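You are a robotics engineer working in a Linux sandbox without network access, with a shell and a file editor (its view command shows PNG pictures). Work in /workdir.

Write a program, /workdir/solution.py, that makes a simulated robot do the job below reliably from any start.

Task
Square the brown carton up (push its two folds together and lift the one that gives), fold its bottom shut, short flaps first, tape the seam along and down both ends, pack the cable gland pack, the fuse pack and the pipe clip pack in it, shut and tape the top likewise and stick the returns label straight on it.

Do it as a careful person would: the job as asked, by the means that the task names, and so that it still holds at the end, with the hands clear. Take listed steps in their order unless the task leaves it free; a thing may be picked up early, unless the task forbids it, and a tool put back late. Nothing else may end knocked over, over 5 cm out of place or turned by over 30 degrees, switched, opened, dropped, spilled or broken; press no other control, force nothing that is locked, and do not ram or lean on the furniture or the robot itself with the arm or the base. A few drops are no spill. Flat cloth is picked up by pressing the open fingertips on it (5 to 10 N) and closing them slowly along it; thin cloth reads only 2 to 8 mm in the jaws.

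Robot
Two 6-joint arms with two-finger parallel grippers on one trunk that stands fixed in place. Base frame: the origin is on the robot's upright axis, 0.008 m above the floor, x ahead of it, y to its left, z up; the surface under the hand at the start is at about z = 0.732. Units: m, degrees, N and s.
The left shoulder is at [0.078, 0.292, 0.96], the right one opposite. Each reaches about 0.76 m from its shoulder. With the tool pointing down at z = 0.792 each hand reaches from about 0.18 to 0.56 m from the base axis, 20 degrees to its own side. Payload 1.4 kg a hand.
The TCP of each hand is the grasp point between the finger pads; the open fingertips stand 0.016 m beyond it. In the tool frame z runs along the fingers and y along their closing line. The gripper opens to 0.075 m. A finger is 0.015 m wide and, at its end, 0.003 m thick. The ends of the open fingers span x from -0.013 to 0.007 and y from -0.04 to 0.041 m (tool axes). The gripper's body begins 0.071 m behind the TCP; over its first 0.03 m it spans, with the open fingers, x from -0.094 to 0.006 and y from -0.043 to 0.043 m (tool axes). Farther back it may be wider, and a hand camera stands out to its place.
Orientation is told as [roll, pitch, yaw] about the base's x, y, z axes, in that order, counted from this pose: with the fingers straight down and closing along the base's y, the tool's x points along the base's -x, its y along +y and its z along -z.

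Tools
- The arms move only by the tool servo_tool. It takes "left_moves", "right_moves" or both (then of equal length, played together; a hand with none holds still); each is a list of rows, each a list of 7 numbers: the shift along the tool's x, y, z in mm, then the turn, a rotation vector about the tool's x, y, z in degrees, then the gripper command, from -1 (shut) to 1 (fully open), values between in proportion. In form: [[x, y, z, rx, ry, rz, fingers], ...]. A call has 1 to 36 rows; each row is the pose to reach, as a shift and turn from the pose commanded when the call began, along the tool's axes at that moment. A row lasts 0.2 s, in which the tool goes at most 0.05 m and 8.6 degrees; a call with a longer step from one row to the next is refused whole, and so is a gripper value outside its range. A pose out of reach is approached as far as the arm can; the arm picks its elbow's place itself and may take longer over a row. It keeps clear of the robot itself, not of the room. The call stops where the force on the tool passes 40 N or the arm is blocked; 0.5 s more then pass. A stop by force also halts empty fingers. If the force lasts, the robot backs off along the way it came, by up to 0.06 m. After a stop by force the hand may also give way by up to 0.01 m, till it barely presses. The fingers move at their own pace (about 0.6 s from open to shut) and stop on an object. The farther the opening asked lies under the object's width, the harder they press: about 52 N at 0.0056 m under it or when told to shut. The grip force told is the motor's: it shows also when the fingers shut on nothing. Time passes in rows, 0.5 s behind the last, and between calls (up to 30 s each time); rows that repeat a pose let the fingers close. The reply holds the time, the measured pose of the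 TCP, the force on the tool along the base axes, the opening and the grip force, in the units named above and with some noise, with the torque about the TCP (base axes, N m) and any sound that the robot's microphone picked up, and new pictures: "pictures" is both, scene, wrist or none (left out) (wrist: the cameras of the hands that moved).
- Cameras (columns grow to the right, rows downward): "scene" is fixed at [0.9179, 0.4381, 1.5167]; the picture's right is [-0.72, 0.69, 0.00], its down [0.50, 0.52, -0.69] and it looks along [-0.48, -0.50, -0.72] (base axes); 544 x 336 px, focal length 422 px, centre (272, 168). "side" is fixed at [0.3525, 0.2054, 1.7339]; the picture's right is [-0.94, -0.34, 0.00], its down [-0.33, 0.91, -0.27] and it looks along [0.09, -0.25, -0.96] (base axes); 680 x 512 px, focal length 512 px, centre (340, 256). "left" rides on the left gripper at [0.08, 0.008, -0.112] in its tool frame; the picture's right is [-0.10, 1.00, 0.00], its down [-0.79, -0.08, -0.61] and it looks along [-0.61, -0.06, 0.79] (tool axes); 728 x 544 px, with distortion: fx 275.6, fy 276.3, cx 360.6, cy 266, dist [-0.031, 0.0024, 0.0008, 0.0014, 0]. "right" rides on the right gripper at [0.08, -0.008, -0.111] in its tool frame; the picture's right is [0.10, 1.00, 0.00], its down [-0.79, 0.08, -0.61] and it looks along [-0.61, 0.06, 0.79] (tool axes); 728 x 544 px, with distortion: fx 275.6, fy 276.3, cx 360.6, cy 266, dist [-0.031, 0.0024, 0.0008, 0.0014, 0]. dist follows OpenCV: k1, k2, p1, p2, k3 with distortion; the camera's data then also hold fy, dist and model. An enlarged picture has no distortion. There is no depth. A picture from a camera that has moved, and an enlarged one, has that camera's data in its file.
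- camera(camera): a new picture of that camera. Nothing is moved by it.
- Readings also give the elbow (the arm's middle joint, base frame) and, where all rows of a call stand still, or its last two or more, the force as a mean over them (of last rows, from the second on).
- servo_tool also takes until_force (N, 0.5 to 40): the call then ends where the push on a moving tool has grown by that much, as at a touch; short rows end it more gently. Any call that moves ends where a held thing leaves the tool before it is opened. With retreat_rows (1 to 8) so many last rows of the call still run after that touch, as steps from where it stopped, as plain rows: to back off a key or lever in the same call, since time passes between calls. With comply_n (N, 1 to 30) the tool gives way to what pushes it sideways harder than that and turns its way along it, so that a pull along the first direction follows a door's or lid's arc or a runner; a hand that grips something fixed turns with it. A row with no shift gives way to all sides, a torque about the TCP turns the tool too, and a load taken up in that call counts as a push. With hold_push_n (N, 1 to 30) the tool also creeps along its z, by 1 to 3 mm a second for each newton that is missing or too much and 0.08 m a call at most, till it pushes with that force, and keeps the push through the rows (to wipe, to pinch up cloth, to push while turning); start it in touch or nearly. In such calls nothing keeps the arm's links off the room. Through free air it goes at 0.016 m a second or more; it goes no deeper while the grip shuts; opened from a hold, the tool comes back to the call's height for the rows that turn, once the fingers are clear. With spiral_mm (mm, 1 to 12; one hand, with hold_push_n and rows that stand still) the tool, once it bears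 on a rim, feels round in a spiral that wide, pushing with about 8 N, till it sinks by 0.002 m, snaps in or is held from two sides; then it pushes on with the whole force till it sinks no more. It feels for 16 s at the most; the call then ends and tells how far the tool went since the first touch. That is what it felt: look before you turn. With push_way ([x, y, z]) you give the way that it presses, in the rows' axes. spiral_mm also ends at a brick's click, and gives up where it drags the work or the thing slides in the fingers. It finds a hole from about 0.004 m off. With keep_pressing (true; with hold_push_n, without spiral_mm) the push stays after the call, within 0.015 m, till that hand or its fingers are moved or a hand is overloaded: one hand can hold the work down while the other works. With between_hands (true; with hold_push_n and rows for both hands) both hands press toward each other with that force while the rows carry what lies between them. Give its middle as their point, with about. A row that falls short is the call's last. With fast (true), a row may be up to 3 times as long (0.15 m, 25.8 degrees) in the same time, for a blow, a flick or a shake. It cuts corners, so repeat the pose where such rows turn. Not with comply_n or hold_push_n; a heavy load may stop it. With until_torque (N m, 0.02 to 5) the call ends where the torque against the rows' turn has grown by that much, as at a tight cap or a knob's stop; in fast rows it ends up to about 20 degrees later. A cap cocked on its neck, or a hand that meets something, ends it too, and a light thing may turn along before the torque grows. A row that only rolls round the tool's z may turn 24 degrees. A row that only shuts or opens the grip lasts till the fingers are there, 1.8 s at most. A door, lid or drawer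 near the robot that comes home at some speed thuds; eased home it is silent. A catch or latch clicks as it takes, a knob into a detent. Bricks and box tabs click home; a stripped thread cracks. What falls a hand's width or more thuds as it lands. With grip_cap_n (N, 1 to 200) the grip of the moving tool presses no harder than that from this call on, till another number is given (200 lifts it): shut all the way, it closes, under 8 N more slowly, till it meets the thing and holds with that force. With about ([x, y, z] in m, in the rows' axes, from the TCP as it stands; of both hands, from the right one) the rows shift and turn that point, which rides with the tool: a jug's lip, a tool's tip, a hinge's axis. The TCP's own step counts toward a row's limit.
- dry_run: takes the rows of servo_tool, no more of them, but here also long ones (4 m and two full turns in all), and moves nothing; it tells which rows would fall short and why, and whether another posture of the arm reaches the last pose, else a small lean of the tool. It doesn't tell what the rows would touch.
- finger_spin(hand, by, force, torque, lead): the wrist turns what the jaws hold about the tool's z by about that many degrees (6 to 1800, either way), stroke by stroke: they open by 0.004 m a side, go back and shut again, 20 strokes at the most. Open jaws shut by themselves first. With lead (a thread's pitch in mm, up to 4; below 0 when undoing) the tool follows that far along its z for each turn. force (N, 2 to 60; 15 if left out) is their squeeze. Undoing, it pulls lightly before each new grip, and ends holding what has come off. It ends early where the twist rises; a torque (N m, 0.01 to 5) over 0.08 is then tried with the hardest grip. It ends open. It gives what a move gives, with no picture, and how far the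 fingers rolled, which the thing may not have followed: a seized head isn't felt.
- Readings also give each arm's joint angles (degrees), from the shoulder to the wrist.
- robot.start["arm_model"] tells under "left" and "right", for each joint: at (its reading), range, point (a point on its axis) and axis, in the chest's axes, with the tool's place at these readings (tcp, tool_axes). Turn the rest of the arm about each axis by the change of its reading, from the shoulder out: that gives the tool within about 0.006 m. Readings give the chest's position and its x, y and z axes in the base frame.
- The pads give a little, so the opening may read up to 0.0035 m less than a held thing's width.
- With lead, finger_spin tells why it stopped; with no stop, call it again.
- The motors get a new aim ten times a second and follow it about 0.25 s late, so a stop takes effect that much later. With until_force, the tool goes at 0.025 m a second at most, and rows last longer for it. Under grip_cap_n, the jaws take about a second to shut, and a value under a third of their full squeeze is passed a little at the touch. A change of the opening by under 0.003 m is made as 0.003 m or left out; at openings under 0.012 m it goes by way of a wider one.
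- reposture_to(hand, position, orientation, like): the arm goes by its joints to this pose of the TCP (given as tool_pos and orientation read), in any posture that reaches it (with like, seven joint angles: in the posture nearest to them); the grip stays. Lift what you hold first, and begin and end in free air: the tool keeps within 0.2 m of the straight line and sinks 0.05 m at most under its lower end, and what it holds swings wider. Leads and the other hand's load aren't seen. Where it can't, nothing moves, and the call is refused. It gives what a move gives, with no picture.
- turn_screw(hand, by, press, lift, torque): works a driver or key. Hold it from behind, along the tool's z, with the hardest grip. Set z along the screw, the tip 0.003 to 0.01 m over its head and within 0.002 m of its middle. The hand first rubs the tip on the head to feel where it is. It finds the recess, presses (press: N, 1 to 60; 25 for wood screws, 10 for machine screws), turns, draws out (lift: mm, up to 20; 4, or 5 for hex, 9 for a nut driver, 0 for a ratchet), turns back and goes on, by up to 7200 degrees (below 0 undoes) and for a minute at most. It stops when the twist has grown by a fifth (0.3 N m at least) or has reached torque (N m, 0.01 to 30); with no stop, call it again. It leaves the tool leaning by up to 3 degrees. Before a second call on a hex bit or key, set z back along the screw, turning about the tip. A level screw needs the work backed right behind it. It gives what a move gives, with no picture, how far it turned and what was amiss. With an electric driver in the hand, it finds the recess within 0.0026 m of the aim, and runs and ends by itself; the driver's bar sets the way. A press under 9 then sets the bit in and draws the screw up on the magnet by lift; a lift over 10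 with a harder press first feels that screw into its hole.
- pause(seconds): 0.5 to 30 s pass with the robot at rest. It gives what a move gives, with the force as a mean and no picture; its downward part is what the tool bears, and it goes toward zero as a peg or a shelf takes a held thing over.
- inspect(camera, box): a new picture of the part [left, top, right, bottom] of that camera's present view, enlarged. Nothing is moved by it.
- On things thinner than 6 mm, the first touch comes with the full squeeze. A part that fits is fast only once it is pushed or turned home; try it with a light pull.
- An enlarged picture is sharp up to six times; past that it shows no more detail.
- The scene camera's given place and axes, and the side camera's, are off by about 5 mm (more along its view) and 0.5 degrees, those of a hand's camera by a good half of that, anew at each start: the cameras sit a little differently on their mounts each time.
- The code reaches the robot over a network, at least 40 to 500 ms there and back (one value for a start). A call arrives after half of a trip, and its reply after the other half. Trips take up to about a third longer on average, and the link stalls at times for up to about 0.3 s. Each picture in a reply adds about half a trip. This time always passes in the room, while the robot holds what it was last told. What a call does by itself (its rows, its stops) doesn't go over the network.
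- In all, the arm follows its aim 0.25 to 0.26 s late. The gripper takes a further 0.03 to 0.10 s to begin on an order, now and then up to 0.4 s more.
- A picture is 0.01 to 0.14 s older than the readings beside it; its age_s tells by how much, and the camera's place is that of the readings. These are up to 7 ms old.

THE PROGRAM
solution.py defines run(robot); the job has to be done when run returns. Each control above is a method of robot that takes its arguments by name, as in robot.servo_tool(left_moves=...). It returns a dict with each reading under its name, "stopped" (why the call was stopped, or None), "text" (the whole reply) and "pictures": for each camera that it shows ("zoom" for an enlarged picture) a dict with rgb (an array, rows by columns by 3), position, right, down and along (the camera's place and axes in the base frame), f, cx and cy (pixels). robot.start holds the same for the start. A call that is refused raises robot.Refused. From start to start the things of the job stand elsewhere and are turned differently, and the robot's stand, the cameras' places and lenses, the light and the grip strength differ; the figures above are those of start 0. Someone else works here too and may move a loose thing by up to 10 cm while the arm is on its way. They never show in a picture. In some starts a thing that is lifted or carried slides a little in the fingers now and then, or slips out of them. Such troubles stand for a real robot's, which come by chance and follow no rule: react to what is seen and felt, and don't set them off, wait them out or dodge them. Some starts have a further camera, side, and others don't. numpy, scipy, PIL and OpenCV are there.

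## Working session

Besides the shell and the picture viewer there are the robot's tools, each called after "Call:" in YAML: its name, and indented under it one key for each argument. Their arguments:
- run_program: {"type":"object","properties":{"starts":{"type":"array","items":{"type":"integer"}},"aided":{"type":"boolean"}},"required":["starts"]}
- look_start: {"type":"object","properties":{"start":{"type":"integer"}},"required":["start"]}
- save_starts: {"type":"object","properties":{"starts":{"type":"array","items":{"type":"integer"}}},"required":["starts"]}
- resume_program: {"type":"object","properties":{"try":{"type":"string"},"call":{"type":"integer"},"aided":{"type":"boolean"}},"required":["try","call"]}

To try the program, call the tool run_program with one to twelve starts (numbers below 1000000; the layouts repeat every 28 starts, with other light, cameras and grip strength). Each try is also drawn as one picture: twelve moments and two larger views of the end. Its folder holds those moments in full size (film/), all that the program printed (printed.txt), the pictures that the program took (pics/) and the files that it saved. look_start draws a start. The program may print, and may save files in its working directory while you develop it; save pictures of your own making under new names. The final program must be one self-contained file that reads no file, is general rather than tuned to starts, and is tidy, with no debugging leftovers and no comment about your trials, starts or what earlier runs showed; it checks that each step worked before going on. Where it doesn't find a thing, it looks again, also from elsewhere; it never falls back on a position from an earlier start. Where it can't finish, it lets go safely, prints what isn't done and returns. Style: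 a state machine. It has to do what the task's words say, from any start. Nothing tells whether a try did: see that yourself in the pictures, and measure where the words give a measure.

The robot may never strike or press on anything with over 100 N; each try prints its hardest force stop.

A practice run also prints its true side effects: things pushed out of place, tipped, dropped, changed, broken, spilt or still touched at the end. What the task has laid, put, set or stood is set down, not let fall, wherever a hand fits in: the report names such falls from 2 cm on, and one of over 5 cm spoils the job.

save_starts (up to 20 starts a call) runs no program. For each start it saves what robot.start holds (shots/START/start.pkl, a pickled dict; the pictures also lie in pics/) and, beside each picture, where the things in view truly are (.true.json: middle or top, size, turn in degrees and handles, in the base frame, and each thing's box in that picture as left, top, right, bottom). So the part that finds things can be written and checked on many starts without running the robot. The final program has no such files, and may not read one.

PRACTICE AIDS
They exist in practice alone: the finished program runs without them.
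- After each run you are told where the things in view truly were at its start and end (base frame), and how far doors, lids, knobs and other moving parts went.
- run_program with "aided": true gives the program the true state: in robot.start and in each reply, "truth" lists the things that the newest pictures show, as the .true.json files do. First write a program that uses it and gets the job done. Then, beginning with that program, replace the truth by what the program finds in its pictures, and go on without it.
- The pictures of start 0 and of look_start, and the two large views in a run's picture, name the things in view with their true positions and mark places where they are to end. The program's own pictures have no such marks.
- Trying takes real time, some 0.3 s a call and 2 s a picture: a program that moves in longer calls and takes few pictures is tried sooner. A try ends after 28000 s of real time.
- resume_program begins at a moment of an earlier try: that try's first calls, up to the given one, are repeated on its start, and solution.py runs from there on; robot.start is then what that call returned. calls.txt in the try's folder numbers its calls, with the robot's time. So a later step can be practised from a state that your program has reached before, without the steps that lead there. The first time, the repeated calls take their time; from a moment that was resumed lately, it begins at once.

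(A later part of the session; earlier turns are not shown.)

```bash
cd /workdir && cat job3.py step3.py
```

```text
class Taping(Folding):
    """Taping the seam of whichever end is up."""

    def turn_gun(self):
        """The wrist cannot take the gun in the working hold as it lies, so it is first laid down turned."""
        gun = self.room.gun
        self.park = self.fetch(self.right, gun, lambda: plan_park(self.right, self.room, self.work))
        self.home = gun.T if self.home is None else self.home
        self.put(self.right, gun, self.park)
        return self.fold_short_flaps

    def take_gun(self):
        gun, holds = self.room.gun, Holds(WORKING_HOLD[None], WORKING_HOLD[None], 0)

        def planner():
            return plan_carry(self.right, gun, holds, gun.T[None], self.obstacles(gun))

        self.centre((1, 3))
        try:
            planner()
        except Setback:
            self.turn_gun()
        self.fetch(self.right, gun, planner)
        return self.cover

    def cover(self):
        """The left hand shuts both long flaps and stays on them."""
        body, arm, gun, B = self.body, self.left, self.room.gun, self.locate((1, 3))
        R = plan_cover(arm, B, self.room.around(), gun_balls(self.right, gun, B, [(SEAM[2], ON_TOP, -35)])[:1]).poses[0, :3, :3]
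        body.travel(arm, shifted(covering(B, R, 45).T, 0.05 * Z), self.obstacles(), OPEN)
        if self.moved():
            return self.cover
        body.go(arm, covering(B, R, 40), speed=0.08)
        body.settle(arm, tries=1)
        force = 0
        for angle in (52, 60, 68, 76, 84, 90):
            body.go(arm, covering(B, R, angle, force + 2.5), speed=0.06, rest=1)
            force = min(20, arm.resistance(-Z))
        body.go(arm, covering(B, R, 90, 24), speed=0.06, rest=1)
        if not -0.035 < arm.error()[2] < 0.004:
            raise Setback('the long flaps do not shut')
        self.carton.upper = SHUT
        self.glimpse()
        return self.start_tape

    def roll(self, stations, pitch, force=0.0, toward=None):
        """Leads the roller through stations (x, z) of the carton's frame, pressing toward a direction of that frame.
        If the left hand is on the carton it pushes against that. Returns whether tape was heard to come off the roll."""
        B, (left, right), heard = self.carton.B, self.body.arms, ''
        normals = [] if toward is None else [B[:3, :3] @ toward]
        push = force * sum(normals, 0 * Z)
        brace = Way(left.goal, [*(-0.7 * push[:2]), left.force[2]]) if left.force.any() else None
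        for x, z in stations:
            right.correct(normals)
            self.body.move(brace, Way(gun_at(B, x, z, pitch) @ self.room.gun.held, push), speed=0.03)
            heard += self.body.heard
            if right.gap < 0.01:
                self.check_hold(right, self.room.gun)
            if np.linalg.norm(right.error()) > 0.025:
                raise Setback('the roller is off the seam')
        self.torn |= 'snap' in heard
        return 'rip' in heard

    def stick(self, stations, pitch, toward):
        """Rolls the tape on. Where none comes off the roll, the gun is swung a little to either side and pressed harder."""
        gun, missed, ahead = self.room.gun, 0, unit(np.subtract(stations[1], stations[0]))

        def swing(station, angle):
            eased = self.roll([station], pitch, 0, toward)
            gun.held = gun.held @ pose(R=rot(Y, angle))
            gun.burden(self.right, gun.held)
            return self.roll([station], pitch, 0, toward) or eased

        for station in stations:
            for angle, lead, force in RUBS:
                if angle and swing(station, angle) or self.roll([station + lead * ahead], pitch, force, toward):
                    missed = 0
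                    break
            else:
                missed += 1
            if missed > 1:
                raise Setback('the tape does not stick')

    def start_tape(self):
        """Tapes up the right end and as far along the seam as the left hand leaves room. The roller tells if the carton gives way."""
        self.body.travel(self.right, gun_at(self.carton.B, 0.16, LEG[0], -35) @ self.room.gun.held, self.obstacles())
        self.check_hold(self.right, self.room.gun)
        foot, self.torn = LEG[0] - 0.003, False
        self.roll([(0.14, foot), (0.134, foot)], -35)
        self.stick([(ON_WALL, z) for z in (foot, *LEG[1:])], -35, -X)
        self.roll([(ON_WALL, 0.043)], -35, 3, -X)
        self.carton.B = self.carton.B @ pose(min(0, self.right.error() @ self.carton.B[:3, 0] + 0.004) * X)
        self.roll([(ON_WALL, 0.05)], -35, 1.5, -X)
        self.roll([(0.128, 0.06), (0.127, 0.069), (0.118, 0.072), (0.102, 0.069)], -35)
        self.stick([(x, ON_TOP) for x in SEAM[:3]], -35, -Z)
        self.withdraw(self.left)
        return self.finish_tape

    def finish_tape(self):
        """Tapes the rest of the seam and down the left end, and draws the gun away until the tape parts."""
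        body, (left, right), gun, B = self.body, self.body.arms, self.room.gun, self.locate()
        self.stick([(x, ON_TOP) for x in SEAM[3:]], -18, -Z)
        self.roll([(-0.103, ON_TOP)], -18, 3, -Z)
        self.roll([(-0.108, ON_TOP)], -18, 1.5, -Z)
        self.roll([(-0.114, 0.07)], -12)
        self.roll([(-0.126, 0.069)], -4)
        self.roll([(-0.133, 0.06), (-0.133, 0.042)], 5)
        steady, force = plan_steady(body.arms, gun, B, self.room.around(), 0.008 * self.setbacks['finish_tape'])
        body.travel(left, backed(steady, 0.03), self.obstacles(), 0)
        body.go(left, [steady, Way(steady, -force / 2 * Z), Way(steady, -force * Z)], speed=0.04)
        begun = self.roll([(-ON_WALL, LEG[2])], 5, 2, X)
        self.stick([(-ON_WALL, z) for z in LEG[1 if begun else 2::-1]], 5, X)
        self.roll([(-ON_WALL, LEG[0]), (-0.135, LEG[0])], 5)
        self.withdraw(left)
        self.roll([(-0.15, LEG[0])], 5)
        body.go(right, plan_cut(right, gun, B, self.obstacles(), left).poses[-1], speed=0.04)
        if 'snap' not in body.heard:
            raise Setback('the tape has not parted')
        if self.torn and self.setbacks['finish_tape'] < 2:
            raise Setback('the tape has torn on the way')
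        self.done.add('tape the ' + self.carton.upper_end())
        return self.park_gun

    def park_gun(self):
        if self.room.gun.held is not None:
            self.put(self.right, self.room.gun, self.park)
        return self.return_gun if self.carton.upper_end() == 'top' else self.turn_over

    def return_gun(self):
        gun = self.room.gun
        self.put(self.right, gun, self.fetch(self.right, gun, lambda: plan_return(self.right, gun, self.home, self.obstacles(gun))))
        distance, angle = apart(*(T @ pose(gun.middle) for T in (gun.T, self.home)))
        if distance > 0.04 or angle > 25:
            return self.return_gun
        self.done.add('put the tape gun back')
        return self.take_label


# ---------------------------------------------------------------- the tape gun

ON_WALL, ON_TOP = 0.1255, 0.064                             # the roller's axis in the carton's frame
LEG, SEAM = (0.006, 0.023, 0.041), np.linspace(0.104, -0.101, 12)     # where it presses the tape on
RUBS = ((0, 0.002, 4.5), (0, 0.003, 5.5), (3, 0.002, 5.5), (-6, 0.002, 5.5), (9, 0, 7), (-12, 0, 7), (6, 0.005, 8))


def gun_hold(tilt, facing, back=0.0):
    return pose([-0.085 - back, -0.02, 0.02 + back / 10], aim(sin(tilt) * X - cos(tilt) * Z, y=-facing * Y))


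WORKING_HOLD = gun_hold(20, 1)


def moving_holds(up=1):
    """Ways to take the gun by its handle as it lies hub up or down. Taken with the jaws askew, it rights itself between them."""
    grips = ([(tilt, -1, 0) for tilt in range(10, 61, 10)] + [(0, -1, 0.015), (50, -1, 0.04), (60, -1, 0.04)] * int(up > 0)
             + [(tilt, 1, 0) for tilt in range(-30, 61, 10)])
    ways = [(*grip, roll) for grip in grips for roll in (-28, -16, -8, 0, 8, 16, 28)]
    held = np.array([shifted(gun_hold(*grip), max(0, 0.025 * sin(abs(roll)) - 0.005) * Z) for *grip, roll in ways])
    cost = [((tilt - 15) / 40) ** 2 + (roll / 10) ** 2 + 45 * back + 1.5 * (facing + 1) for tilt, facing, back, roll in ways]
    posture = pose() if up > 0 else shifted(turned(pose(), WORKING_HOLD[:3, 3], X, 180), [-0.035, 0, 0.007])
    return Holds(posture @ [turned(T, T[:3, 3], X, way[-1]) for T, way in zip(held, ways)], posture @ held, np.array(cost))


def gun_at(B, x, z, pitch):
    """The gun with its roller at a place in the plane of the seam and its handle leading to the left."""
    return B @ at(x * X + z * Z, aim(-Y, x=cos(45 - pitch) * X - sin(45 - pitch) * Z), ROLLER)[0]


def gun_spots(room, work, step, yaws):
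    """Places beside the carton where the gun could lie, and a cost for how tight they are."""
    spots = places(np.arange(0.26, 0.62, step), np.arange(-0.68, -0.3, step), yaws, room.z)
    around = room.around(room.gun) + [Block(work, (0.3, 0.2, 0.5))]
    outline = np.vstack([disc(0.055, (0, 0.009, 0.02)), ROLLER, HANDLE])
    inset = np.array([room.inset(app(T, [(0, 0, 0), ROLLER, (-0.1, -0.02, 0)])).min() for T in spots])
    cost = (np.exp((0.03 - spacing(spots, outline, around[1:])) / 0.02) + np.exp((0.03 - inset) / 0.015)
            + np.exp((-0.55 - app(inv(room.edge), spots[:, :3, 3])[:, 1]) / 0.02))
    return spots, cost, around


def plan_park(arm, room, work):
    """A plan to lay the gun beside the carton, turned so that the arm can take it in the working hold."""
    spots, cost, around = gun_spots(room, work, 0.02, range(10, 91, 10))
    cost = rate_holds(arm, spots @ WORKING_HOLD, around, GUN.gap, cost + np.exp((20 - arm.leeway(spots @ WORKING_HOLD)) / 8))
    best = np.argsort(cost)[:150]
    return plan_carry(arm, room.gun, moving_holds(), spots[best], around, cost[best])


def gun_balls(arm, gun, B, stations):
    """The balls of the arm with the gun at some stations of its run, and those of the arm alone."""
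    poses = np.array([gun_at(B, *station) @ WORKING_HOLD for station in stations])
    balls = gun.burden(copy(arm), WORKING_HOLD).balls(ik(arm.sign, poses)[0], GUN.width)
    first, bare = 2 * len(FINGER_BALLS) + len(HAND_BALLS), balls.copy()
    bare[:, first:first + len(GUN.balls)] = bare[:, :1]
    return np.reshape([balls, bare], (2, -1, 4))


def plan_steady(arms, gun, B, around, wary):
    """A left fingertip holds the carton down while the roller presses on its left end. The nearer to the middle, the
    less the carton turns, but the robot also keeps the arms apart as they are commanded, for which `wary` adds to the
    margin. Returns the pose and the force."""
    R, off = gripping(-Z, 51)
    spots = np.array([(x, y, 0.0525) for x in (-0.09, -0.07, -0.05, -0.03) for y in (0.03, 0.045, 0.06)])
    poses, cost = at(app(B, spots), R).reshape(-1, 4, 4), np.add.outer(2 * off, 25 * spots[:, 1] - 15 * spots[:, 0]).ravel()
    other = gun_balls(arms[1], gun, B, [(-0.133, 0.042, 5), (-ON_WALL, LEG[0], 5)])
    for force, margin in ((17, 0.018 + wary), (13, 0.014 + wary), (11, 0.004 + wary), (8, 0.004)):
        with suppress(Setback):
            options = Options(arms[0], np.stack([poses, arms[0].pressing(poses, -force * Z)], 1),
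                              [around + carton_blocks(B, SHUT), []], 0, cost, 1000)
            return options.best(other + [[[0, 0, 0, 0.004]], [[0, 0, 0, margin]]]).poses[0], force
    raise Setback('there is no room to hold the carton')


def plan_cut(arm, gun, B, around, other):
    """The gun is drawn on from the end of its run, to wherever there is room."""
    ways = [(y, z, pitch) for y in (-1, -0.5, 0) for z in (0, 0.5) for pitch in (5, -10, -25)]
    poses = [[shifted(gun_at(B, -ON_WALL, LEG[0], pitch), 0.135 * B[:3, :3] @ unit([-1, y, z])) @ gun.held] for y, z, pitch in ways]
    return Options(arm, poses, [around], arm.gap, np.array([z - y / 2 for y, z, _ in ways])).best(other.balls(other.q)[None])


def plan_return(arm, gun, home, around):
    steps = places((-0.028, -0.014, 0, 0.014), (-0.014, 0, 0.014), (-18, -9, 0, 9), 0)
    spots = home @ pose(gun.middle) @ steps @ pose(-gun.middle)
    cost = [np.dot(apart(T, pose()), [60, 0.08]) for T in steps] + np.exp((0.04 - spacing(spots, GUN.balls[:, :3], around[1:])) / 0.01)
    return plan_carry(arm, gun, moving_holds(), spots, around, cost)


def plan_roll(arm, room, work):
    """A plan to turn the gun from its hub onto its roll and roller, with room to be pushed over from there."""
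    spots, cost, around = gun_spots(room, work, 0.04, range(-80, 41, 20))
    cost += np.exp(((spots @ WORKING_HOLD)[:, 0, 3] - 0.5) / 0.05)
    on_edge = shifted(turned(pose(), rot(Z, -51) @ (0.059 * Y), rot(Z, -51) @ X, -92), 0.004 * Z)
    best = np.argsort(cost)[:300]
    return plan_carry(arm, room.gun, moving_holds(-1), spots[best] @ on_edge, around, cost[best])
```

```bash
cd /workdir && W=220 ./lg 189_506 584 640 " settle " | cut -c1-220; grep -n "^60[5-9]" runs/189_start506/calls.txt | cut -c1-300
```

```text
  584 travel r 313,-534,805 e 0,-1,-0 F -0,-0,-0 g 50
  586 travel r 314,-533,798 e -0,-2,-1 F 1,0,-2 g 50
  587 fetch r 325,-519,751 e -0,0,-1 F 0,0,-1 g 50
  588 grip r 324,-517,751 e -1,2,-2 F 0,-0,-0 g 22
  589 fetch r 474,-401,795 e -0,2,0 F -0,-0,0 g 22
~ 590 hold ('-1,0,-1', '0,0,0', '341,-472,794') ('340,-470,793', 0)
= 590 cover 1033s wall 88 bbf=90 btf=53 fbf=90 ftf=52 lbf=90 ltf=88 rtf=88 @434,-85,798 y-42 t90
~ 593 carton 0.9382022471910112 3 tape 0.00 436,-89,796 y-42.6 c92 88,53,88,53
  594 travel l 393,-45,941 e 2,1,-0 F 1,-1,-2 g 75
~ 597 carton 0.8463157894736842 3 tape 0.28 436,-89,796 y-42.6 c92 88,53,88,53
  598 cover l 391,-46,894 e 1,1,-0 F 1,-1,-2 g 75
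  599 cover l 388,-42,879 e -2,4,-7 F 0,-1,-3 g 70
  600 cover l 388,-42,875 e -2,5,-4 F 1,-1,-5 g 61
  601 cover l 388,-42,869 e -3,5,-4 F 1,-1,-7 g 53
  602 cover l 388,-41,861 e -3,5,-4 F 1,-1,-9 g 48
  603 cover l 387,-41,852 e -3,6,-6 F 1,-1,-9 g 44
  604 cover l 387,-41,849 e -3,6,-3 F 1,-1,-12 g 44
  605 cover l 383,-35,840 e -8,11,-12 F 1,-0,-25 g 44
~ 607 carton 0.9404255319148936 2 tape 0.00 434,-90,796 y-42.3 c91 90,90,90,90
= 607 start_tape 1064s wall 88 bbf=90 btf=90 fbf=90 ftf=90 lbf=90 ltf=90 rtf=90 @434,-85,798 y-42 t90
!STOP 608 stopped in row 30 (right hand): the force on the tool passed its limit at 45 N (the readings are from after the stop); the commanded pose is now the m
!SOUND 608 ['thud']
!SETBACK 609 an arm has been stopped ['start_tape:2513', 'travel:468', 'go:456', 'move:403', 'play:2900', 'play:449']
start_tape: an arm has been stopped
  610 come_away l 391,-45,851 e 1,1,-1 F 1,-1,-2 g 45 | r 609,-273,888 e 18,0,24 F -1,-0,-3 g 0
  612 travel r 304,-301,1022 e -3,-1,0 F -0,0,-0 g 0
  613 retrace l 391,-45,852 e 1,1,-1 F 1,-1,-2 g 45
  614 retrace l 391,-45,852 e 1,1,-1 F 1,-1,-2 g 45
  615 retrace l 393,-45,862 e 3,1,4 F -0,-0,-0 g 45
  616 retrace l 394,-47,870 e 4,-1,5 F -1,1,2 g 48
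  617 retrace l 394,-48,876 e 4,-1,3 F -1,1,2 g 54
  618 retrace l 394,-48,881 e 3,-1,1 F -2,2,3 g 60
  619 retrace l 391,-45,883 e 1,2,-3 F -2,1,4 g 70
  620 retrace l 390,-44,891 e -0,2,-3 F -1,1,3 g 74
  621 retrace l 391,-45,939 e 0,2,-2 F -1,1,3 g 74
  623 travel l 305,297,1022 e -3,-3,0 F -0,0,-0 g 15
  624 travel r 429,-361,1021 e 1,-0,-1 F -0,0,1 g 0
~ 625 tape gun False 1 share 0.94 False ('647,-268,773', -123.0) 0,0,100 176
  626 travel r 543,-344,898 e -0,-1,-0 F -0,0,1 g 0
~ 627 tape gun False 2 share 0.94 False ('649,-270,773', -123.0) 0,0,100 175
  628 travel r 344,-558,880 e -0,1,3 F 0,-0,0 g 0
~ 629 tape gun False 3 share 0.19 False ('650,-270,773', -123.0) 0,0,100 175
  630 travel r 166,-500,1004 e -0,1,-2 F -1,1,1 g 0
~ 631 tape gun False 4 share 0.26 False ('650,-270,773', -123.0) 0,0,100 175
  632 travel r 493,-548,877 e -1,1,-0 F 0,0,0 g 0
~ 633 tape gun False 5 share 0.06 False ('651,-269,773', -122.0) 0,0,100 176
  634 travel r 352,-753,882 e 1,3,2 F 0,-1,-1 g 0
~ 635 tape gun False 6 share 0.06 False ('651,-269,773', -122.0) 0,0,100 176
  636 travel r 403,-219,966 e -4,0,-1 F 1,-1,-1 g 0
~ 637 tape gun False 7 share 0.07 False ('651,-269,773', -122.0) 0,0,100 176
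!RECOVER 637 Setback('the tape gun is not to be seen') ['come_away:2935', 'come_away:2785', 'set_right:2791', 'seek:1912']
recover: the tape gun is not to be seen
  638 come_away l 304,298,1022 e -3,-2,-0 F -0,0,0 g 0 | r 403,-219,966 e -4,0,-1 F 1,-1,-1 g 0
  639 travel l 304,298,1022 e -3,-2,-0 F -0,0,0 g 0
  640 travel r 304,-300,1020 e -3,0,-2 F -0,0,3 g 0
605:605 817.1 s servo_tool
606:606 817.2 s inspect
607:607 817.3 s inspect
608:608 824.2 s servo_tool
609:609 825.6 s servo_tool
```

View /workdir/runs/189_start506/film.png

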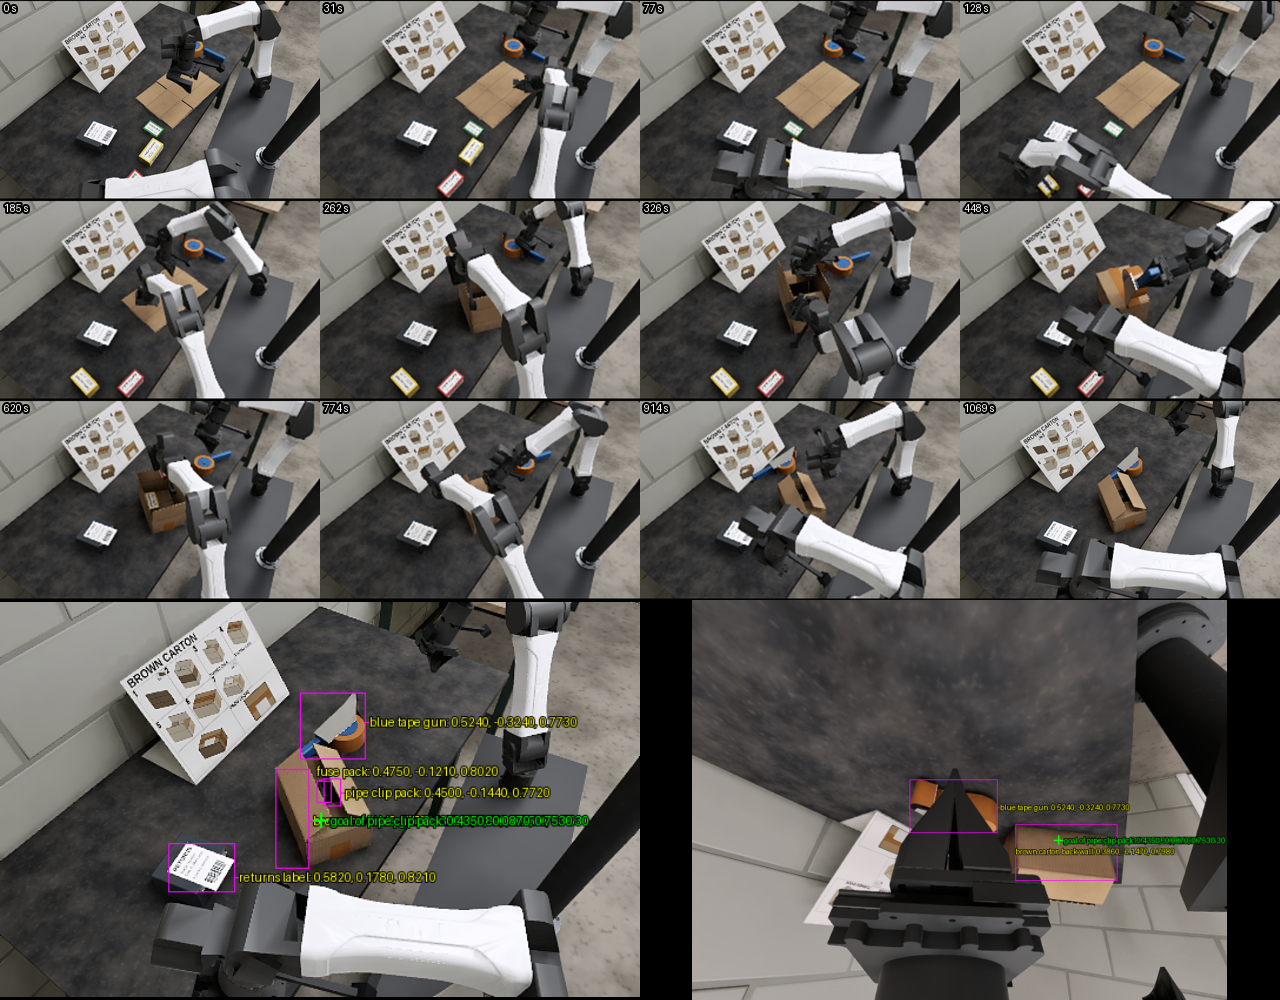

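```bash
cd /workdir && W=220 ./lg 189_506 640 700 " settle " | cut -c1-200; grep -n "STOP" runs/189_start506/log.txt | cut -c1-600
```

```text
  640 travel r 304,-300,1020 e -3,0,-2 F -0,0,3 g 0
  641 travel r 431,-361,1023 e 3,-0,1 F 0,-0,1 g 0
~ 642 tape gun False 1 share 0.07 False ('667,-271,773', -116.0) 0,0,100 176
  643 travel r 543,-343,900 e -0,-0,2 F 0,-0,0 g 0
~ 644 tape gun False 2 share 0.07 False ('668,-272,773', -115.0) 0,0,100 174
  645 travel r 341,-560,879 e -3,-1,2 F 1,0,-1 g 0
~ 646 tape gun False 3 share 0.22 False ('668,-272,773', -115.0) 0,0,100 176
  647 travel r 212,-560,935 e 0,-0,-2 F -1,0,1 g 0
~ 648 tape gun False 4 share 0.21 False ('668,-272,773', -115.0) 0,0,100 176
  649 travel r 497,-553,881 e -3,-0,1 F 1,-0,-1 g 0
~ 650 tape gun False 5 share 0.05 False ('672,-273,773', -114.0) 0,0,100 174
  651 travel r 349,-755,880 e -2,1,1 F -0,0,-0 g 0
~ 652 tape gun False 6 share 0.06 False ('672,-273,773', -114.0) 0,0,100 174
  653 travel r 370,-195,952 e 1,1,-0 F -1,1,1 g 0
~ 654 tape gun False 7 share 0.05 False ('672,-273,773', -114.0) 0,0,100 174
!RECOVER 654 Setback('the tape gun is not to be seen') ['come_away:2935', 'come_away:2785', 'set_right:2791', 'seek:1912']
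recover: the tape gun is not to be seen
  655 come_away l 304,298,1022 e -3,-2,-0 F -0,0,0 g 0 | r 369,-195,951 e 1,1,-1 F -0,0,1 g 0
  656 travel l 304,298,1022 e -3,-2,-0 F -0,0,0 g 0
  657 travel r 307,-300,1023 e -1,-0,1 F -0,0,2 g 0
  658 travel r 429,-362,1025 e 1,-1,2 F 1,-0,-0 g 0
~ 659 tape gun False 1 share 0.05 False ('686,-272,773', -108.0) 0,0,100 175
  660 travel r 544,-345,897 e 1,-2,-1 F -0,1,2 g 0
~ 661 tape gun False 2 share 0.05 False ('684,-271,773', -108.0) 0,0,100 176
  662 travel r 345,-565,878 e -0,1,2 F 0,-0,2 g 0
~ 663 tape gun True 3 share 0.38 ('689,-303', -107) ('685,-271,773', -108.0) 0,0,-100 176
  664 travel r 683,-301,822 e 2,-2,2 F 1,0,-1 g 0
  665 travel r 683,-301,822 e 2,-2,1 F 1,0,-1 g 0
  666 slide r 684,-304,797 e 3,-5,7 F 1,1,-12 g 0
  667 slide r 509,-360,796 e -1,-3,5 F -6,-2,-10 g 0
  668 slide r 509,-357,836 e 0,3,0 F -1,-1,1 g 0
  669 travel r 306,-300,1023 e -1,0,1 F -0,-0,3 g 0
  670 travel r 402,-324,953 e 1,1,-2 F 1,-0,-2 g 0
~ 671 tape gun False 1 share 0.38 False ('524,-324,773', -107.0) 0,0,-100 176
  672 travel r 481,-273,897 e 0,-1,-0 F 1,0,-1 g 0
~ 673 tape gun False 2 share 0.38 False ('524,-324,773', -107.0) 0,0,-100 176
  674 travel r 352,-573,878 e 1,1,0 F -1,-0,1 g 0
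~ 675 tape gun True 3 share 0.63 ('478,-323', -124) ('524,-324,773', -107.0) 37,-93,0 176
  676 travel l 289,382,1021 e -4,-3,-1 F -0,0,1 g 0
  677 travel r 498,-338,873 e 0,0,-0 F 0,-0,-2 g 0
  678 prod r 496,-338,872 e -1,1,-1 F -0,0,0 g 0
  679 travel r 305,-301,1022 e -2,-1,-0 F -0,1,-0 g 0
  680 travel r 393,-308,986 e 1,1,-0 F 0,-0,0 g 0
~ 681 tape gun False 1 share 0.63 False ('524,-324,773', -107.0) 37,-93,0 176
  682 travel r 473,-257,929 e 2,-1,1 F 1,0,-1 g 0
~ 683 tape gun False 2 share 0.63 False ('524,-324,773', -107.0) 37,-93,0 176
  684 travel r 350,-573,878 e -2,1,-0 F 1,-0,-1 g 0
~ 685 tape gun True 3 share 0.59 ('479,-324', -123) ('524,-324,773', -107.0) 37,-93,0 176
  686 travel l 289,382,1021 e -4,-3,-1 F -0,0,1 g 0
  687 travel r 499,-342,874 e 1,-2,1 F 1,0,-3 g 0
  689 prod r 498,-338,873 e -1,1,0 F 0,-0,-1 g 0
  690 travel r 306,-301,1021 e -1,-1,-1 F -0,0,1 g 0
  691 travel r 393,-308,986 e 1,1,-0 F 0,-0,-0 g 0
~ 692 tape gun False 1 share 0.59 False ('524,-324,773', -107.0) 37,-93,0 176
  693 travel r 473,-361,929 e 0,1,1 F 1,-0,-1 g 0
~ 694 tape gun False 2 share 0.59 False ('524,-324,773', -107.0) 37,-93,0 176
  695 travel r 349,-576,876 e -3,3,-0 F 0,-0,-2 g 0
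~ 696 tape gun True 3 share 0.48 ('520,-367', -105) ('524,-324,773', -107.0) 0,0,-100 176
!RECOVER 696 Cramped('the right arm cannot reach') ['come_away:2935', 'come_away:2785', 'set_right:2798', 'fetch:1975', 'plan_roll:1723', 'plan_carry:1300', 'rate_holds:1505', '__init__:526']
recover: the right arm cannot reach
Not done: tape the top, put the tape gun back, stick the label on straight.
= end 696 1410s wall 88  @436,-89,798 y-43 t90
170:!STOP 233 stopped in row 5 (left hand): the held thing left the tool; the commanded pose is now the measured one
171:!STOP 234 stopped in row 1 (left hand): the held thing left the tool; the commanded pose is now the measured one
432:!STOP 540 stopped in row 6 (left hand): the held thing left the tool; the commanded pose is now the measured one
486:!STOP 608 stopped in row 30 (right hand): the force on the tool passed its limit at 45 N (the readings are from after the stop); the commanded pose is now the m
```

```bash
cd /workdir && cat room.py
```

```text
# ---------------------------------------------------------------- the things on the table

def disc(radius, middle):
    return np.array([(radius * cos(a), radius * sin(a), 0) for a in range(0, 360, 18)]) + middle


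class Thing:
    """Something that stands on the table: the pieces of it that show a colour, the box that encloses it,
    and the stretch of table and the turns in which it is looked for."""

    def __init__(self, name, colour, pieces, size, middle, region, yaws, load=None):
        self.name, self.colour, self.pieces, self.region, self.yaws = name, colour, pieces, region, yaws
        self.size, self.middle, self.load = np.array(size), np.array([*middle, size[2] / 2]), load
        self.T = self.held = self.holder = None
        self.fallen = False

    def trouble(self, what):
        """The setback for a thing that is not as expected. If it is one that gets carried, it may have fallen over."""
        self.fallen = self.load is not None and self.T is not None
        return Setback('the %s %s' % (self.name, what))

    def burden(self, arm, held):
        """Tells an arm that it holds the thing, with the tool at this pose in the thing's frame."""
        H, load, self.holder = inv(held), self.load, arm.name
        arm.carry(load.weight, app(H, load.middle), app(H, load.contact), np.column_stack([app(H, load.balls[:, :3]), load.balls[:, 3]]))
        return arm

    def find_hold(self, view, tool, held):
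        """Between the jaws the thing can have slid. Returns the tool's pose in its frame, or None if it is not made out.
        Nothing can be told while its main piece is hidden by the hand or right under the lens."""
        def shape(x):
            return [app(tool @ inv(held @ pose(x[:3], rot(Z, x[3]))), piece) for piece in self.pieces]

        if self.fallen or (app(inv(held), self.pieces[0].mean(0))[::2] < [-0.05, -0.025]).any():
            return held
        x, share = max((fit([view], shape, self.colour, (along, 0, out, 0), (0.02, 0.004, 0.02, 3), (0.016, 0.008, 0.004, 0.003))
                        for along, out in ((0, 0), (0.02, 0), (-0.02, 0), (0, -0.02))), key=lambda found: found[1])
        return held @ pose(x[:3] * [1, 0, 1]) if share > 0.5 else None

    def block(self, T=None):
        return Block(self.T if T is None else T, self.size, self.middle)

    def refine(self, views, z, guess, play=0.003):
        """Fits the thing to the views, with some play in its height. That counts in full only if more than one piece is seen."""
        x, share = fit(views, lambda x: [app(place(x, x[3]), piece) for piece in self.pieces], self.colour, [*guess, z], (0.02, 0.02, 10, play))
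        T = place(x, x[3])
        seen = sorted(sum(len(view.edges([app(T, piece)], self.colour, 0.004)[0]) for view in views) for piece in self.pieces)
        return share * min(1, seen[-2:][0] / 15), T

    def candidates(self, views, z, region):
        corners = np.concatenate(self.pieces)
        extent = np.sqrt(np.ptp(corners[:, 0]) * np.ptp(corners[:, 1]))
        step = 0.02 if extent > 0.2 else 0.008
        spots = patches(views, self.colour, *region, z + min(0.08, 0.9 * corners[:, 2].max()), extent)
        radius = 5 * step + np.linalg.norm(self.middle[:2]) * 1.5
        return sorted((search(views, self.pieces, self.colour, np.array([*spot[:2], z]), radius, step, self.yaws)
                       for spot in spots), key=lambda found: -found[0])

    def find(self, views, z, enough=0.55):
        """Looks for the thing where it was last, then anywhere. Returns whether it was found."""
        if self.fallen:
            return (len(views) > 2 and self.find_fallen(views, z, self.postures())
                    or len(views) > 4 and self.find_fallen(views, z, self.propped()))
        tries = []
        if self.T is not None:
            tries.append(self.refine(views, z, spot_of(self.T)))
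        if not tries or tries[0][0] < 0.8:
            tries += [self.refine(views, z, x) for _, x in self.candidates(views, z, self.region)[:1]]
        share, T = max(tries, key=lambda found: found[0], default=(0, None))
        if share > enough:
            self.T = pose((*T[:2, 3], z), T[:3, :3])
        return share > enough

    def postures(self):
        """The ways in which the thing can rest on the table."""
        return [pose(-(self.pieces[0] @ R[2]).min() * Z, R) for R in (rot(X, 0), rot(X, 90), rot(Y, 90))]

    def propped(self):
        """The rarer ways in which it can lean on something."""
        return []

    def agreement(self, views, T):
        """How well whatever else shows of the thing suits a pose. Unless it lies as it did, it is found by its last piece alone."""
        return 1

    def find_fallen(self, views, z, postures):
        found = []
        for posture in postures:
            part, pieces = copy(self), self.pieces if posture[2, 2] > 0.5 else self.pieces[-1:]
            posture = shifted(posture, app(posture, pieces[0].mean(0)) * [-1, -1, 0])
            part.pieces, part.yaws = [app(posture, piece) for piece in pieces], range(0, 180 * len(pieces), 10)
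            for (_, x), turn in product(part.candidates(views, z, WHOLE_TABLE), (0, 180)):
                share, T = part.refine(views, z, x + turn * Z, 0.005)
                T = place(spot_of(T), z) @ posture
                found.append((share * self.agreement(views, T) * (0.7 + 0.3 * len(pieces)), T))
        score, T = max(found, key=lambda one: one[0], default=(0, None))
        if score > 0.4:
            self.T = T
        return score > 0.4


def ajar(corner):
    """The pieces of the carton as it opens, in the frame of the flat one."""
    return carton_pieces(pose((0.075 * (cos(corner) - 1), 0, BOARD + 0.075 * sin(corner)), rot(X, 90)), corner=corner)


class Blank(Thing):
    """The carton before it is squared. An attempt at that may leave it ajar."""
    corner = FLAT

    def gauge(self, views):
        def shape(x):
            return [app(place(x, self.T[2, 3]), piece) for piece in ajar(x[3])]

        x, share = max((fit(views, shape, self.colour, [*spot_of(self.T), corner], (0.02, 0.02, 10, 15), (0.03, 0.015, 0.006, 0.004))
                        for corner in (FLAT, 25, 50, 80)), key=lambda found: found[1])
        if share > 0.55:
            self.T, self.corner = place(x, self.T[2, 3]), FLAT if x[3] < 8 else x[3]
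            self.pieces, self.size[2] = ajar(self.corner), 2 * BOARD + WIDTH * sin(self.corner)
            self.middle[2] = self.size[2] / 2


def on_edge(turn, height=0.061):
    return pose(height * Z, rot(X, -90) @ rot(Z, turn))


class Gun(Thing):
    """The tape gun also rests on its hub, or on edge in three ways. Its roll and hub tell these apart."""

    def postures(self):
        return [pose(), pose(0.047 * Z, rot(X, 180)), on_edge(-22), on_edge(51, 0.059), on_edge(187, 0.053)]

    def propped(self):
        return [on_edge(turn) for turn in range(-15, 45, 4)]

    def agreement(self, views, T):
        hits = []
        for view in views:
            facing = unit(app(inv(T), view.T[:3, 3]))[2]
            brown, seen = view.read('brown', app(T, ROLL[None, (facing > -0.25) | (ROLL[:, 1] > 0.025)]))
            blue, shows = view.read('blue', app(T, (HUB[None] + HUB.mean(0)) / 2))
            hits += [*brown[seen], *np.abs(blue - (facing < 0))[shows & (abs(facing) > 0.25)]]
        return sum(hits) / (len(hits) + 1)


LEFT_PART, MIDDLE_PART = ((0.05, -0.3), (0.9, 0.7)), ((0.2, -0.45), (0.72, 0.25))
RIGHT_PART, BACK_PART = ((-0.05, -0.85), (0.85, -0.1)), ((0.4, -0.6), (1.0, 0.45))
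WHOLE_TABLE = (0, -0.85), (0.9, 0.7)
TABLE, LABEL_HEIGHT = 1.38, 0.0755
HUB, HANDLE = disc(0.0365, (-0.001, 0.009, 0.054)), cuboid((0.126, 0.02, 0.029), (-0.125, -0.02, 0.03))
ROLL = disc(0.046, (0, 0.009, 0.029))
SLANT = pose(R=rot(X, -29.5))
TAPE_STRIPS = [(out, np.linspace(0.114 * out - 0.041 * Z, 0.114 * out - 0.017 * Z, 6)) for out in (X, -X)]
TAPE_STRIPS.append((-Z, np.linspace((-0.09, 0, -0.054), (0.09, 0, -0.054), 12)))
ROLLER = np.array([0.105, -0.0555, 0.029])

# What matters in carrying a thing: its weight and middle, its working point, balls that enclose it, its width
# between the jaws, how wide they open and how hard they grip for it, and how far it may lie off in them.
Load = namedtuple('Load', 'weight middle contact balls width gap force slack')
GUN = Load(4.3, [0, -0.01, 0.029], ROLLER,
           np.array([(0.03 * cos(a), 0.009 + 0.03 * sin(a), 0.029, 0.031) for a in range(0, 360, 60)]
                    + [(0.07, -0.04, 0.029, 0.028), (0.092, -0.05, 0.015, 0.016), (0.092, -0.05, 0.043, 0.016)]
                    + [(x, -0.02, 0.029, 0.018) for x in (-0.08, -0.11, -0.14, -0.17)]), 0.022, 0.05, 200, 0.009)


def pack_load(size):
    radius = size[2] / 2
    balls = [(x, y, radius, radius) for x in np.linspace(-1, 1, 4) * (size[0] / 2 - 0.7 * radius)
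             for y in np.array([-1, 1]) * (size[1] / 2 - 0.7 * radius)]
    return Load(1.0, radius * Z, radius * Z, np.array(balls), size[1], OPEN, 25, 0.012)


class Room:
    """The table and what stands on it."""

    def __init__(self):
        self.z, self.edge = 0.74, None
        self.flat = Blank('carton', 'brown', ajar(FLAT), (0.37, 0.25, 0.013), (0, 0), MIDDLE_PART, range(-180, 0, 10))
        self.gun = Gun('tape gun', 'blue', [HUB, HANDLE], (0.307, 0.125, 0.058), (-0.038, -0.003),
                       RIGHT_PART, range(-90, 91, 9), GUN)
        self.label = Thing('returns label', 'white', [cuboid((0.076, 0.114, 0.0002), (0, 0, LABEL_HEIGHT))],
                           (0.12, 0.118, 0.075), (0, 0.026), LEFT_PART, range(-180, 0, 10))
        self.leaflet = Thing('leaflet', 'white', [app(SLANT, cuboid((0.42, 0.002, 0.303), (0, 0, 0.1515)))],
                             (0.42, 0.193, 0.265), (0, 0.0965), BACK_PART, range(-160, -39, 5))
        self.packs = [Thing(name, colour, [cuboid(size, (0, 0, size[2] / 2))], size, (0, 0), LEFT_PART, range(0, 180, 12), pack_load(size))
                      for name, colour, size in (('cable gland pack', 'yellow', (0.1, 0.054, 0.04)),
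                                                 ('pipe clip pack', 'red', (0.095, 0.05, 0.038)),
                                                 ('fuse pack', 'green', (0.078, 0.054, 0.02)))]

    def around(self, *without):
        """What the arms have to keep clear of, apart from the carton."""
        blocks = [Block(pose((0.5, 0, self.z - 0.1)), (2, 3, 0.2)),
                  Block(self.leaflet.T @ SLANT, (0.42, 0.1, 0.31), (0, 0.05, 0.155))]
        if self.label not in without:
            blocks.append(Block(self.label.T, (0.076, 0.114, 0.002), (0, 0, LABEL_HEIGHT)))
        loose = [thing for thing in [self.gun] + self.packs if thing not in without and thing.T is not None and thing.held is None]
        return blocks + [thing.block() for thing in [self.label] + loose]

    def find_edge(self, views):
        """Finds the table's front edge and its left end, as a frame midway on that edge whose x points onto the table."""
        spots = grid((0, -0.7), (1.4, 1.0), 0.005, self.z)
        light, seen = np.moveaxis([view.read('light', spots) for view in views], 1, 0)
        light = np.ma.median(np.ma.masked_array(light, seen == 0), 0).filled(np.nan).astype(np.float32)
        for thing in (self.flat, self.leaflet):
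            light[thing.block().distance(spots) < 0.01] = np.nan

        def darkening(T, low, high):
            lines = grid(low, high, 0.005, 0)
            outer, inner = (sample(light, (app(T, lines + d * X) - spots[0, 0]) / 0.005, np.nan) for d in (-0.01, 0.01))
            score = np.nansum(np.clip(outer - inner, -0.04, 0.04), 0)
            return score.max(), T @ pose(lines[0, score.argmax(), 0] * X)

        front = max((darkening(pose(self.flat.T[:3, 3], rot(Z, heading(self.leaflet.T[:, 1]) + turn)), (-0.3, -0.4), (-0.09, 0.6))
                     for turn in range(-22, 23)), key=lambda found: found[0])[1]
        corner = darkening(front @ pose(R=rot(Z, -90)), (-0.8, 0.05), (-0.62, 0.65))[1]
        self.edge = corner @ pose(TABLE / 2 * X, rot(Z, 90))

    def inset(self, points):
        """How far points are from the table's front edge and ends."""
        x, y, _ = np.moveaxis(app(inv(self.edge), points), -1, 0)
        return np.minimum(x, TABLE / 2 - np.abs(y))


class Carton:
    """The opened carton: its frame, the angle at its corners and the angles of its upper and lower flaps. From
    being lifted until it is seen again, there are other poses in which it may have come to rest. Likewise its
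    flaps may have sprung up after a setback."""

    def __init__(self, B, corner=90.0, upper=OPENED, lower=OPENED):
        self.B, self.corner, self.upper, self.lower = B, corner, upper, lower
        self.others, self.sprung = [], False

    def pieces(self):
        return carton_pieces(self.B, self.upper, self.lower, self.corner)

    def ends(self):
        """How far down and up it extends in its own frame."""
        return [sign * (0.0525 + 0.074 * max(0, cos(min(angles)))) for sign, angles in ((-1, self.lower), (1, self.upper))]

    def with_flaps(self, angles):
        """The angles of the upper flaps, with some of them changed."""
        return [angles.get(side, angle) for side, angle in enumerate(self.upper)]

    def upper_end(self):
        return 'top' if self.lower == SHUT else 'bottom'

    def squeeze(self):
        """The force with which it is held between two hands: less while it is an open tube."""
        return 10 if self.lower == SHUT else 7

    def at(self, B):
        return Carton(B, self.corner, self.upper, self.lower)

    def postures(self, T):
        """The four ways in which it can rest at a place of the table with its seam level."""
        corners = cuboid((0, 0.158, np.ptp(self.ends())))
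        return [T @ pose(-(corners @ R[2]).min() * Z, R) @ pose(-np.mean(self.ends()) * Z) for R in (rot(X, 90 * k) for k in range(4))]

    def lags(self, views, pivot):
        """Whether it is seen to hang far short of its pose, turned about an axle along its seam."""
        def shape(x):
            return self.at(self.B @ pose(pivot, rot(X, x[2])) @ pose(np.r_[0, x[:2]] - pivot)).pieces()

        fits = [fit(views, shape, 'brown', [0, 0, lag], [0.015, 0.015, 15], (0.024, 0.012, 0.006)) for lag in (0, 25, 50, 75)]
        x, share = max(fits, key=lambda found: found[1] - 5 * np.hypot(*found[0][:2]))
        return x[2] > 35 and share > 0.3

    def agreement(self, views):
        """How well the bottom's tape shows where it should. The outline alone is much the same either way up."""
        contrasts = []
        for view, (out, strip) in product(views, TAPE_STRIPS):
            if self.lower == SHUT and unit(app(inv(self.B), view.T[:3, 3]) - strip.mean(0)) @ out > 0.25:
                orange, seen = view.read('orange', app(self.B, [strip + y * Y for y in (-0.048, 0, 0.048)]))
                contrasts += list((orange[1] - orange[::2].max(0))[seen.all(0)])
        return max(0, sum(contrasts)) / (len(contrasts) + 6)

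    def blocks(self):
        """One block round the carton and its flaps."""
        foot, top = self.ends()
        top = max(top, 0.115 * self.sprung)
        return [Block(self.B, (0.228 + WIDTH * abs(cos(self.corner)), 0.008 + WIDTH * sin(self.corner), top - foot), (top + foot) / 2 * Z)]

    def find(self, views, loose):
        """Fits the carton to the views, near where it was or else up to a hand's width from there. Returns the
        share of its outline that agrees, or 0 if that is too small."""
        loose = list(loose)

        def state(x):
            upper = np.array(self.upper, float)
            upper[loose] = x[4:]
            return pose((*x[:2], self.B[2, 3]), rot(Z, x[2]) @ self.B[:3, :3]), upper, self.lower, x[3]

        def refined(x):
            return fit(views, lambda x: carton_pieces(*state(x)), 'brown', [*x, self.corner, *np.array(self.upper)[loose]],
                       [0.02, 0.02, 10, 6] + [12] * len(loose), (0.024, 0.012, 0.006, 0.004))

        x, share = refined([*self.B[:2, 3], 0])
        if share < 0.75:
            pieces = [piece - self.B[:3, 3] for piece in self.pieces()]
            other = refined(search(views, pieces, 'brown', self.B[:3, 3], 0.12, 0.015, range(-35, 36, 7))[1])
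            x, share = max((x, share), other, key=lambda found: found[1])
        if share > 0.55:
            self.B, self.upper, _, self.corner = state(x)
        return share * (share > 0.55)


# ---------------------------------------------------------------- calibration

def nudge(x):
    return pose(x[:3], Rotation.from_rotvec(x[3:], degrees=True).as_matrix())


Shot = namedtuple('Shot', 'camera tool view')


def calibrate(shots, pieces, guess):
    """Finds the errors of the arms and of the camera mounts under which all shots show the flat carton in
    one place. Returns them with that place (x, y, yaw, z), and corrects the shots' views."""
    signs, cameras = {'left': 1, 'right': -1}, sorted({shot.camera for shot in shots})
    spread = np.array([1, 1, 1, 2, 2, 2, 0.004, 0.004, 0.004] * 2 + [0.003, 0.003, 0.004, 0.4, 0.4, 0.4] * len(cameras)
                      + [0.05, 0.05, 10, 0.01])
    x = start = np.r_[np.zeros(len(spread) - 4), guess]
    seats = np.array([inv(shot.tool) @ shot.view.T for shot in shots])
    taken = {name: [shot.camera == name for shot in shots] for name in signs}
    joints = {name: ik(signs[name], np.array([shot.tool for shot in shots])[taken[name]])[0] for name in signs}

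    def unpack(x):
        errors = {name: (v[:6], v[6:]) for name, v in zip(signs, x[:18].reshape(2, 9))}
        mounts = {camera: nudge(v) for camera, v in zip(cameras, x[18:-4].reshape(-1, 6))}
        tools = np.tile(pose(), (len(shots), 1, 1))
        for name, (offset, shift) in errors.items():
            tools[taken[name]] = pose(shift) @ fk(signs[name], joints[name] + offset)[0]
        poses = tools @ seats @ [mounts[shot.camera] for shot in shots]
        return errors, mounts, poses, app(place(x[-4:], x[-1]), pieces)

    def match(view, placed, reaches):
        def shape(v):
            return app(view.T @ nudge(v) @ inv(view.T), placed)

        v, share = fit([view], shape, 'brown', np.zeros(6), [0.02] * 3 + [6] * 3, reaches)
        rays, ends, _ = view.edges(shape(v), 'brown', 0.004)
        good = (np.abs(misses(view.T, np.concatenate(shape(v)), rays, ends)) < 0.002) & (share > 0.6)
        return rays[good], ends[good]

    def off(x):
        poses, placed = unpack(x)[2:]
        return np.concatenate([misses(T, np.concatenate(placed), *seen) for T, seen in zip(poses, found)])

    for reaches in ((0.04, 0.02, 0.008, 0.004), (0.01, 0.004)):
        found = [match(shot.view, unpack(x)[3], reaches) for shot in shots]
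        x = least_squares(lambda x: np.r_[np.arcsinh(off(x) / 0.005), (x - start) / spread], x, x_scale=spread, max_nfev=15).x
        for shot, T in zip(shots, unpack(x)[2]):
            shot.view.T = T
    if np.mean([len(rays) > 0 for rays, _ in found]) < 0.75 or np.percentile(np.abs(off(x)), 90) > 0.004:
        raise Setback('the pictures do not agree on where the carton lies')
    return *unpack(x)[:2], x[-4:]
```

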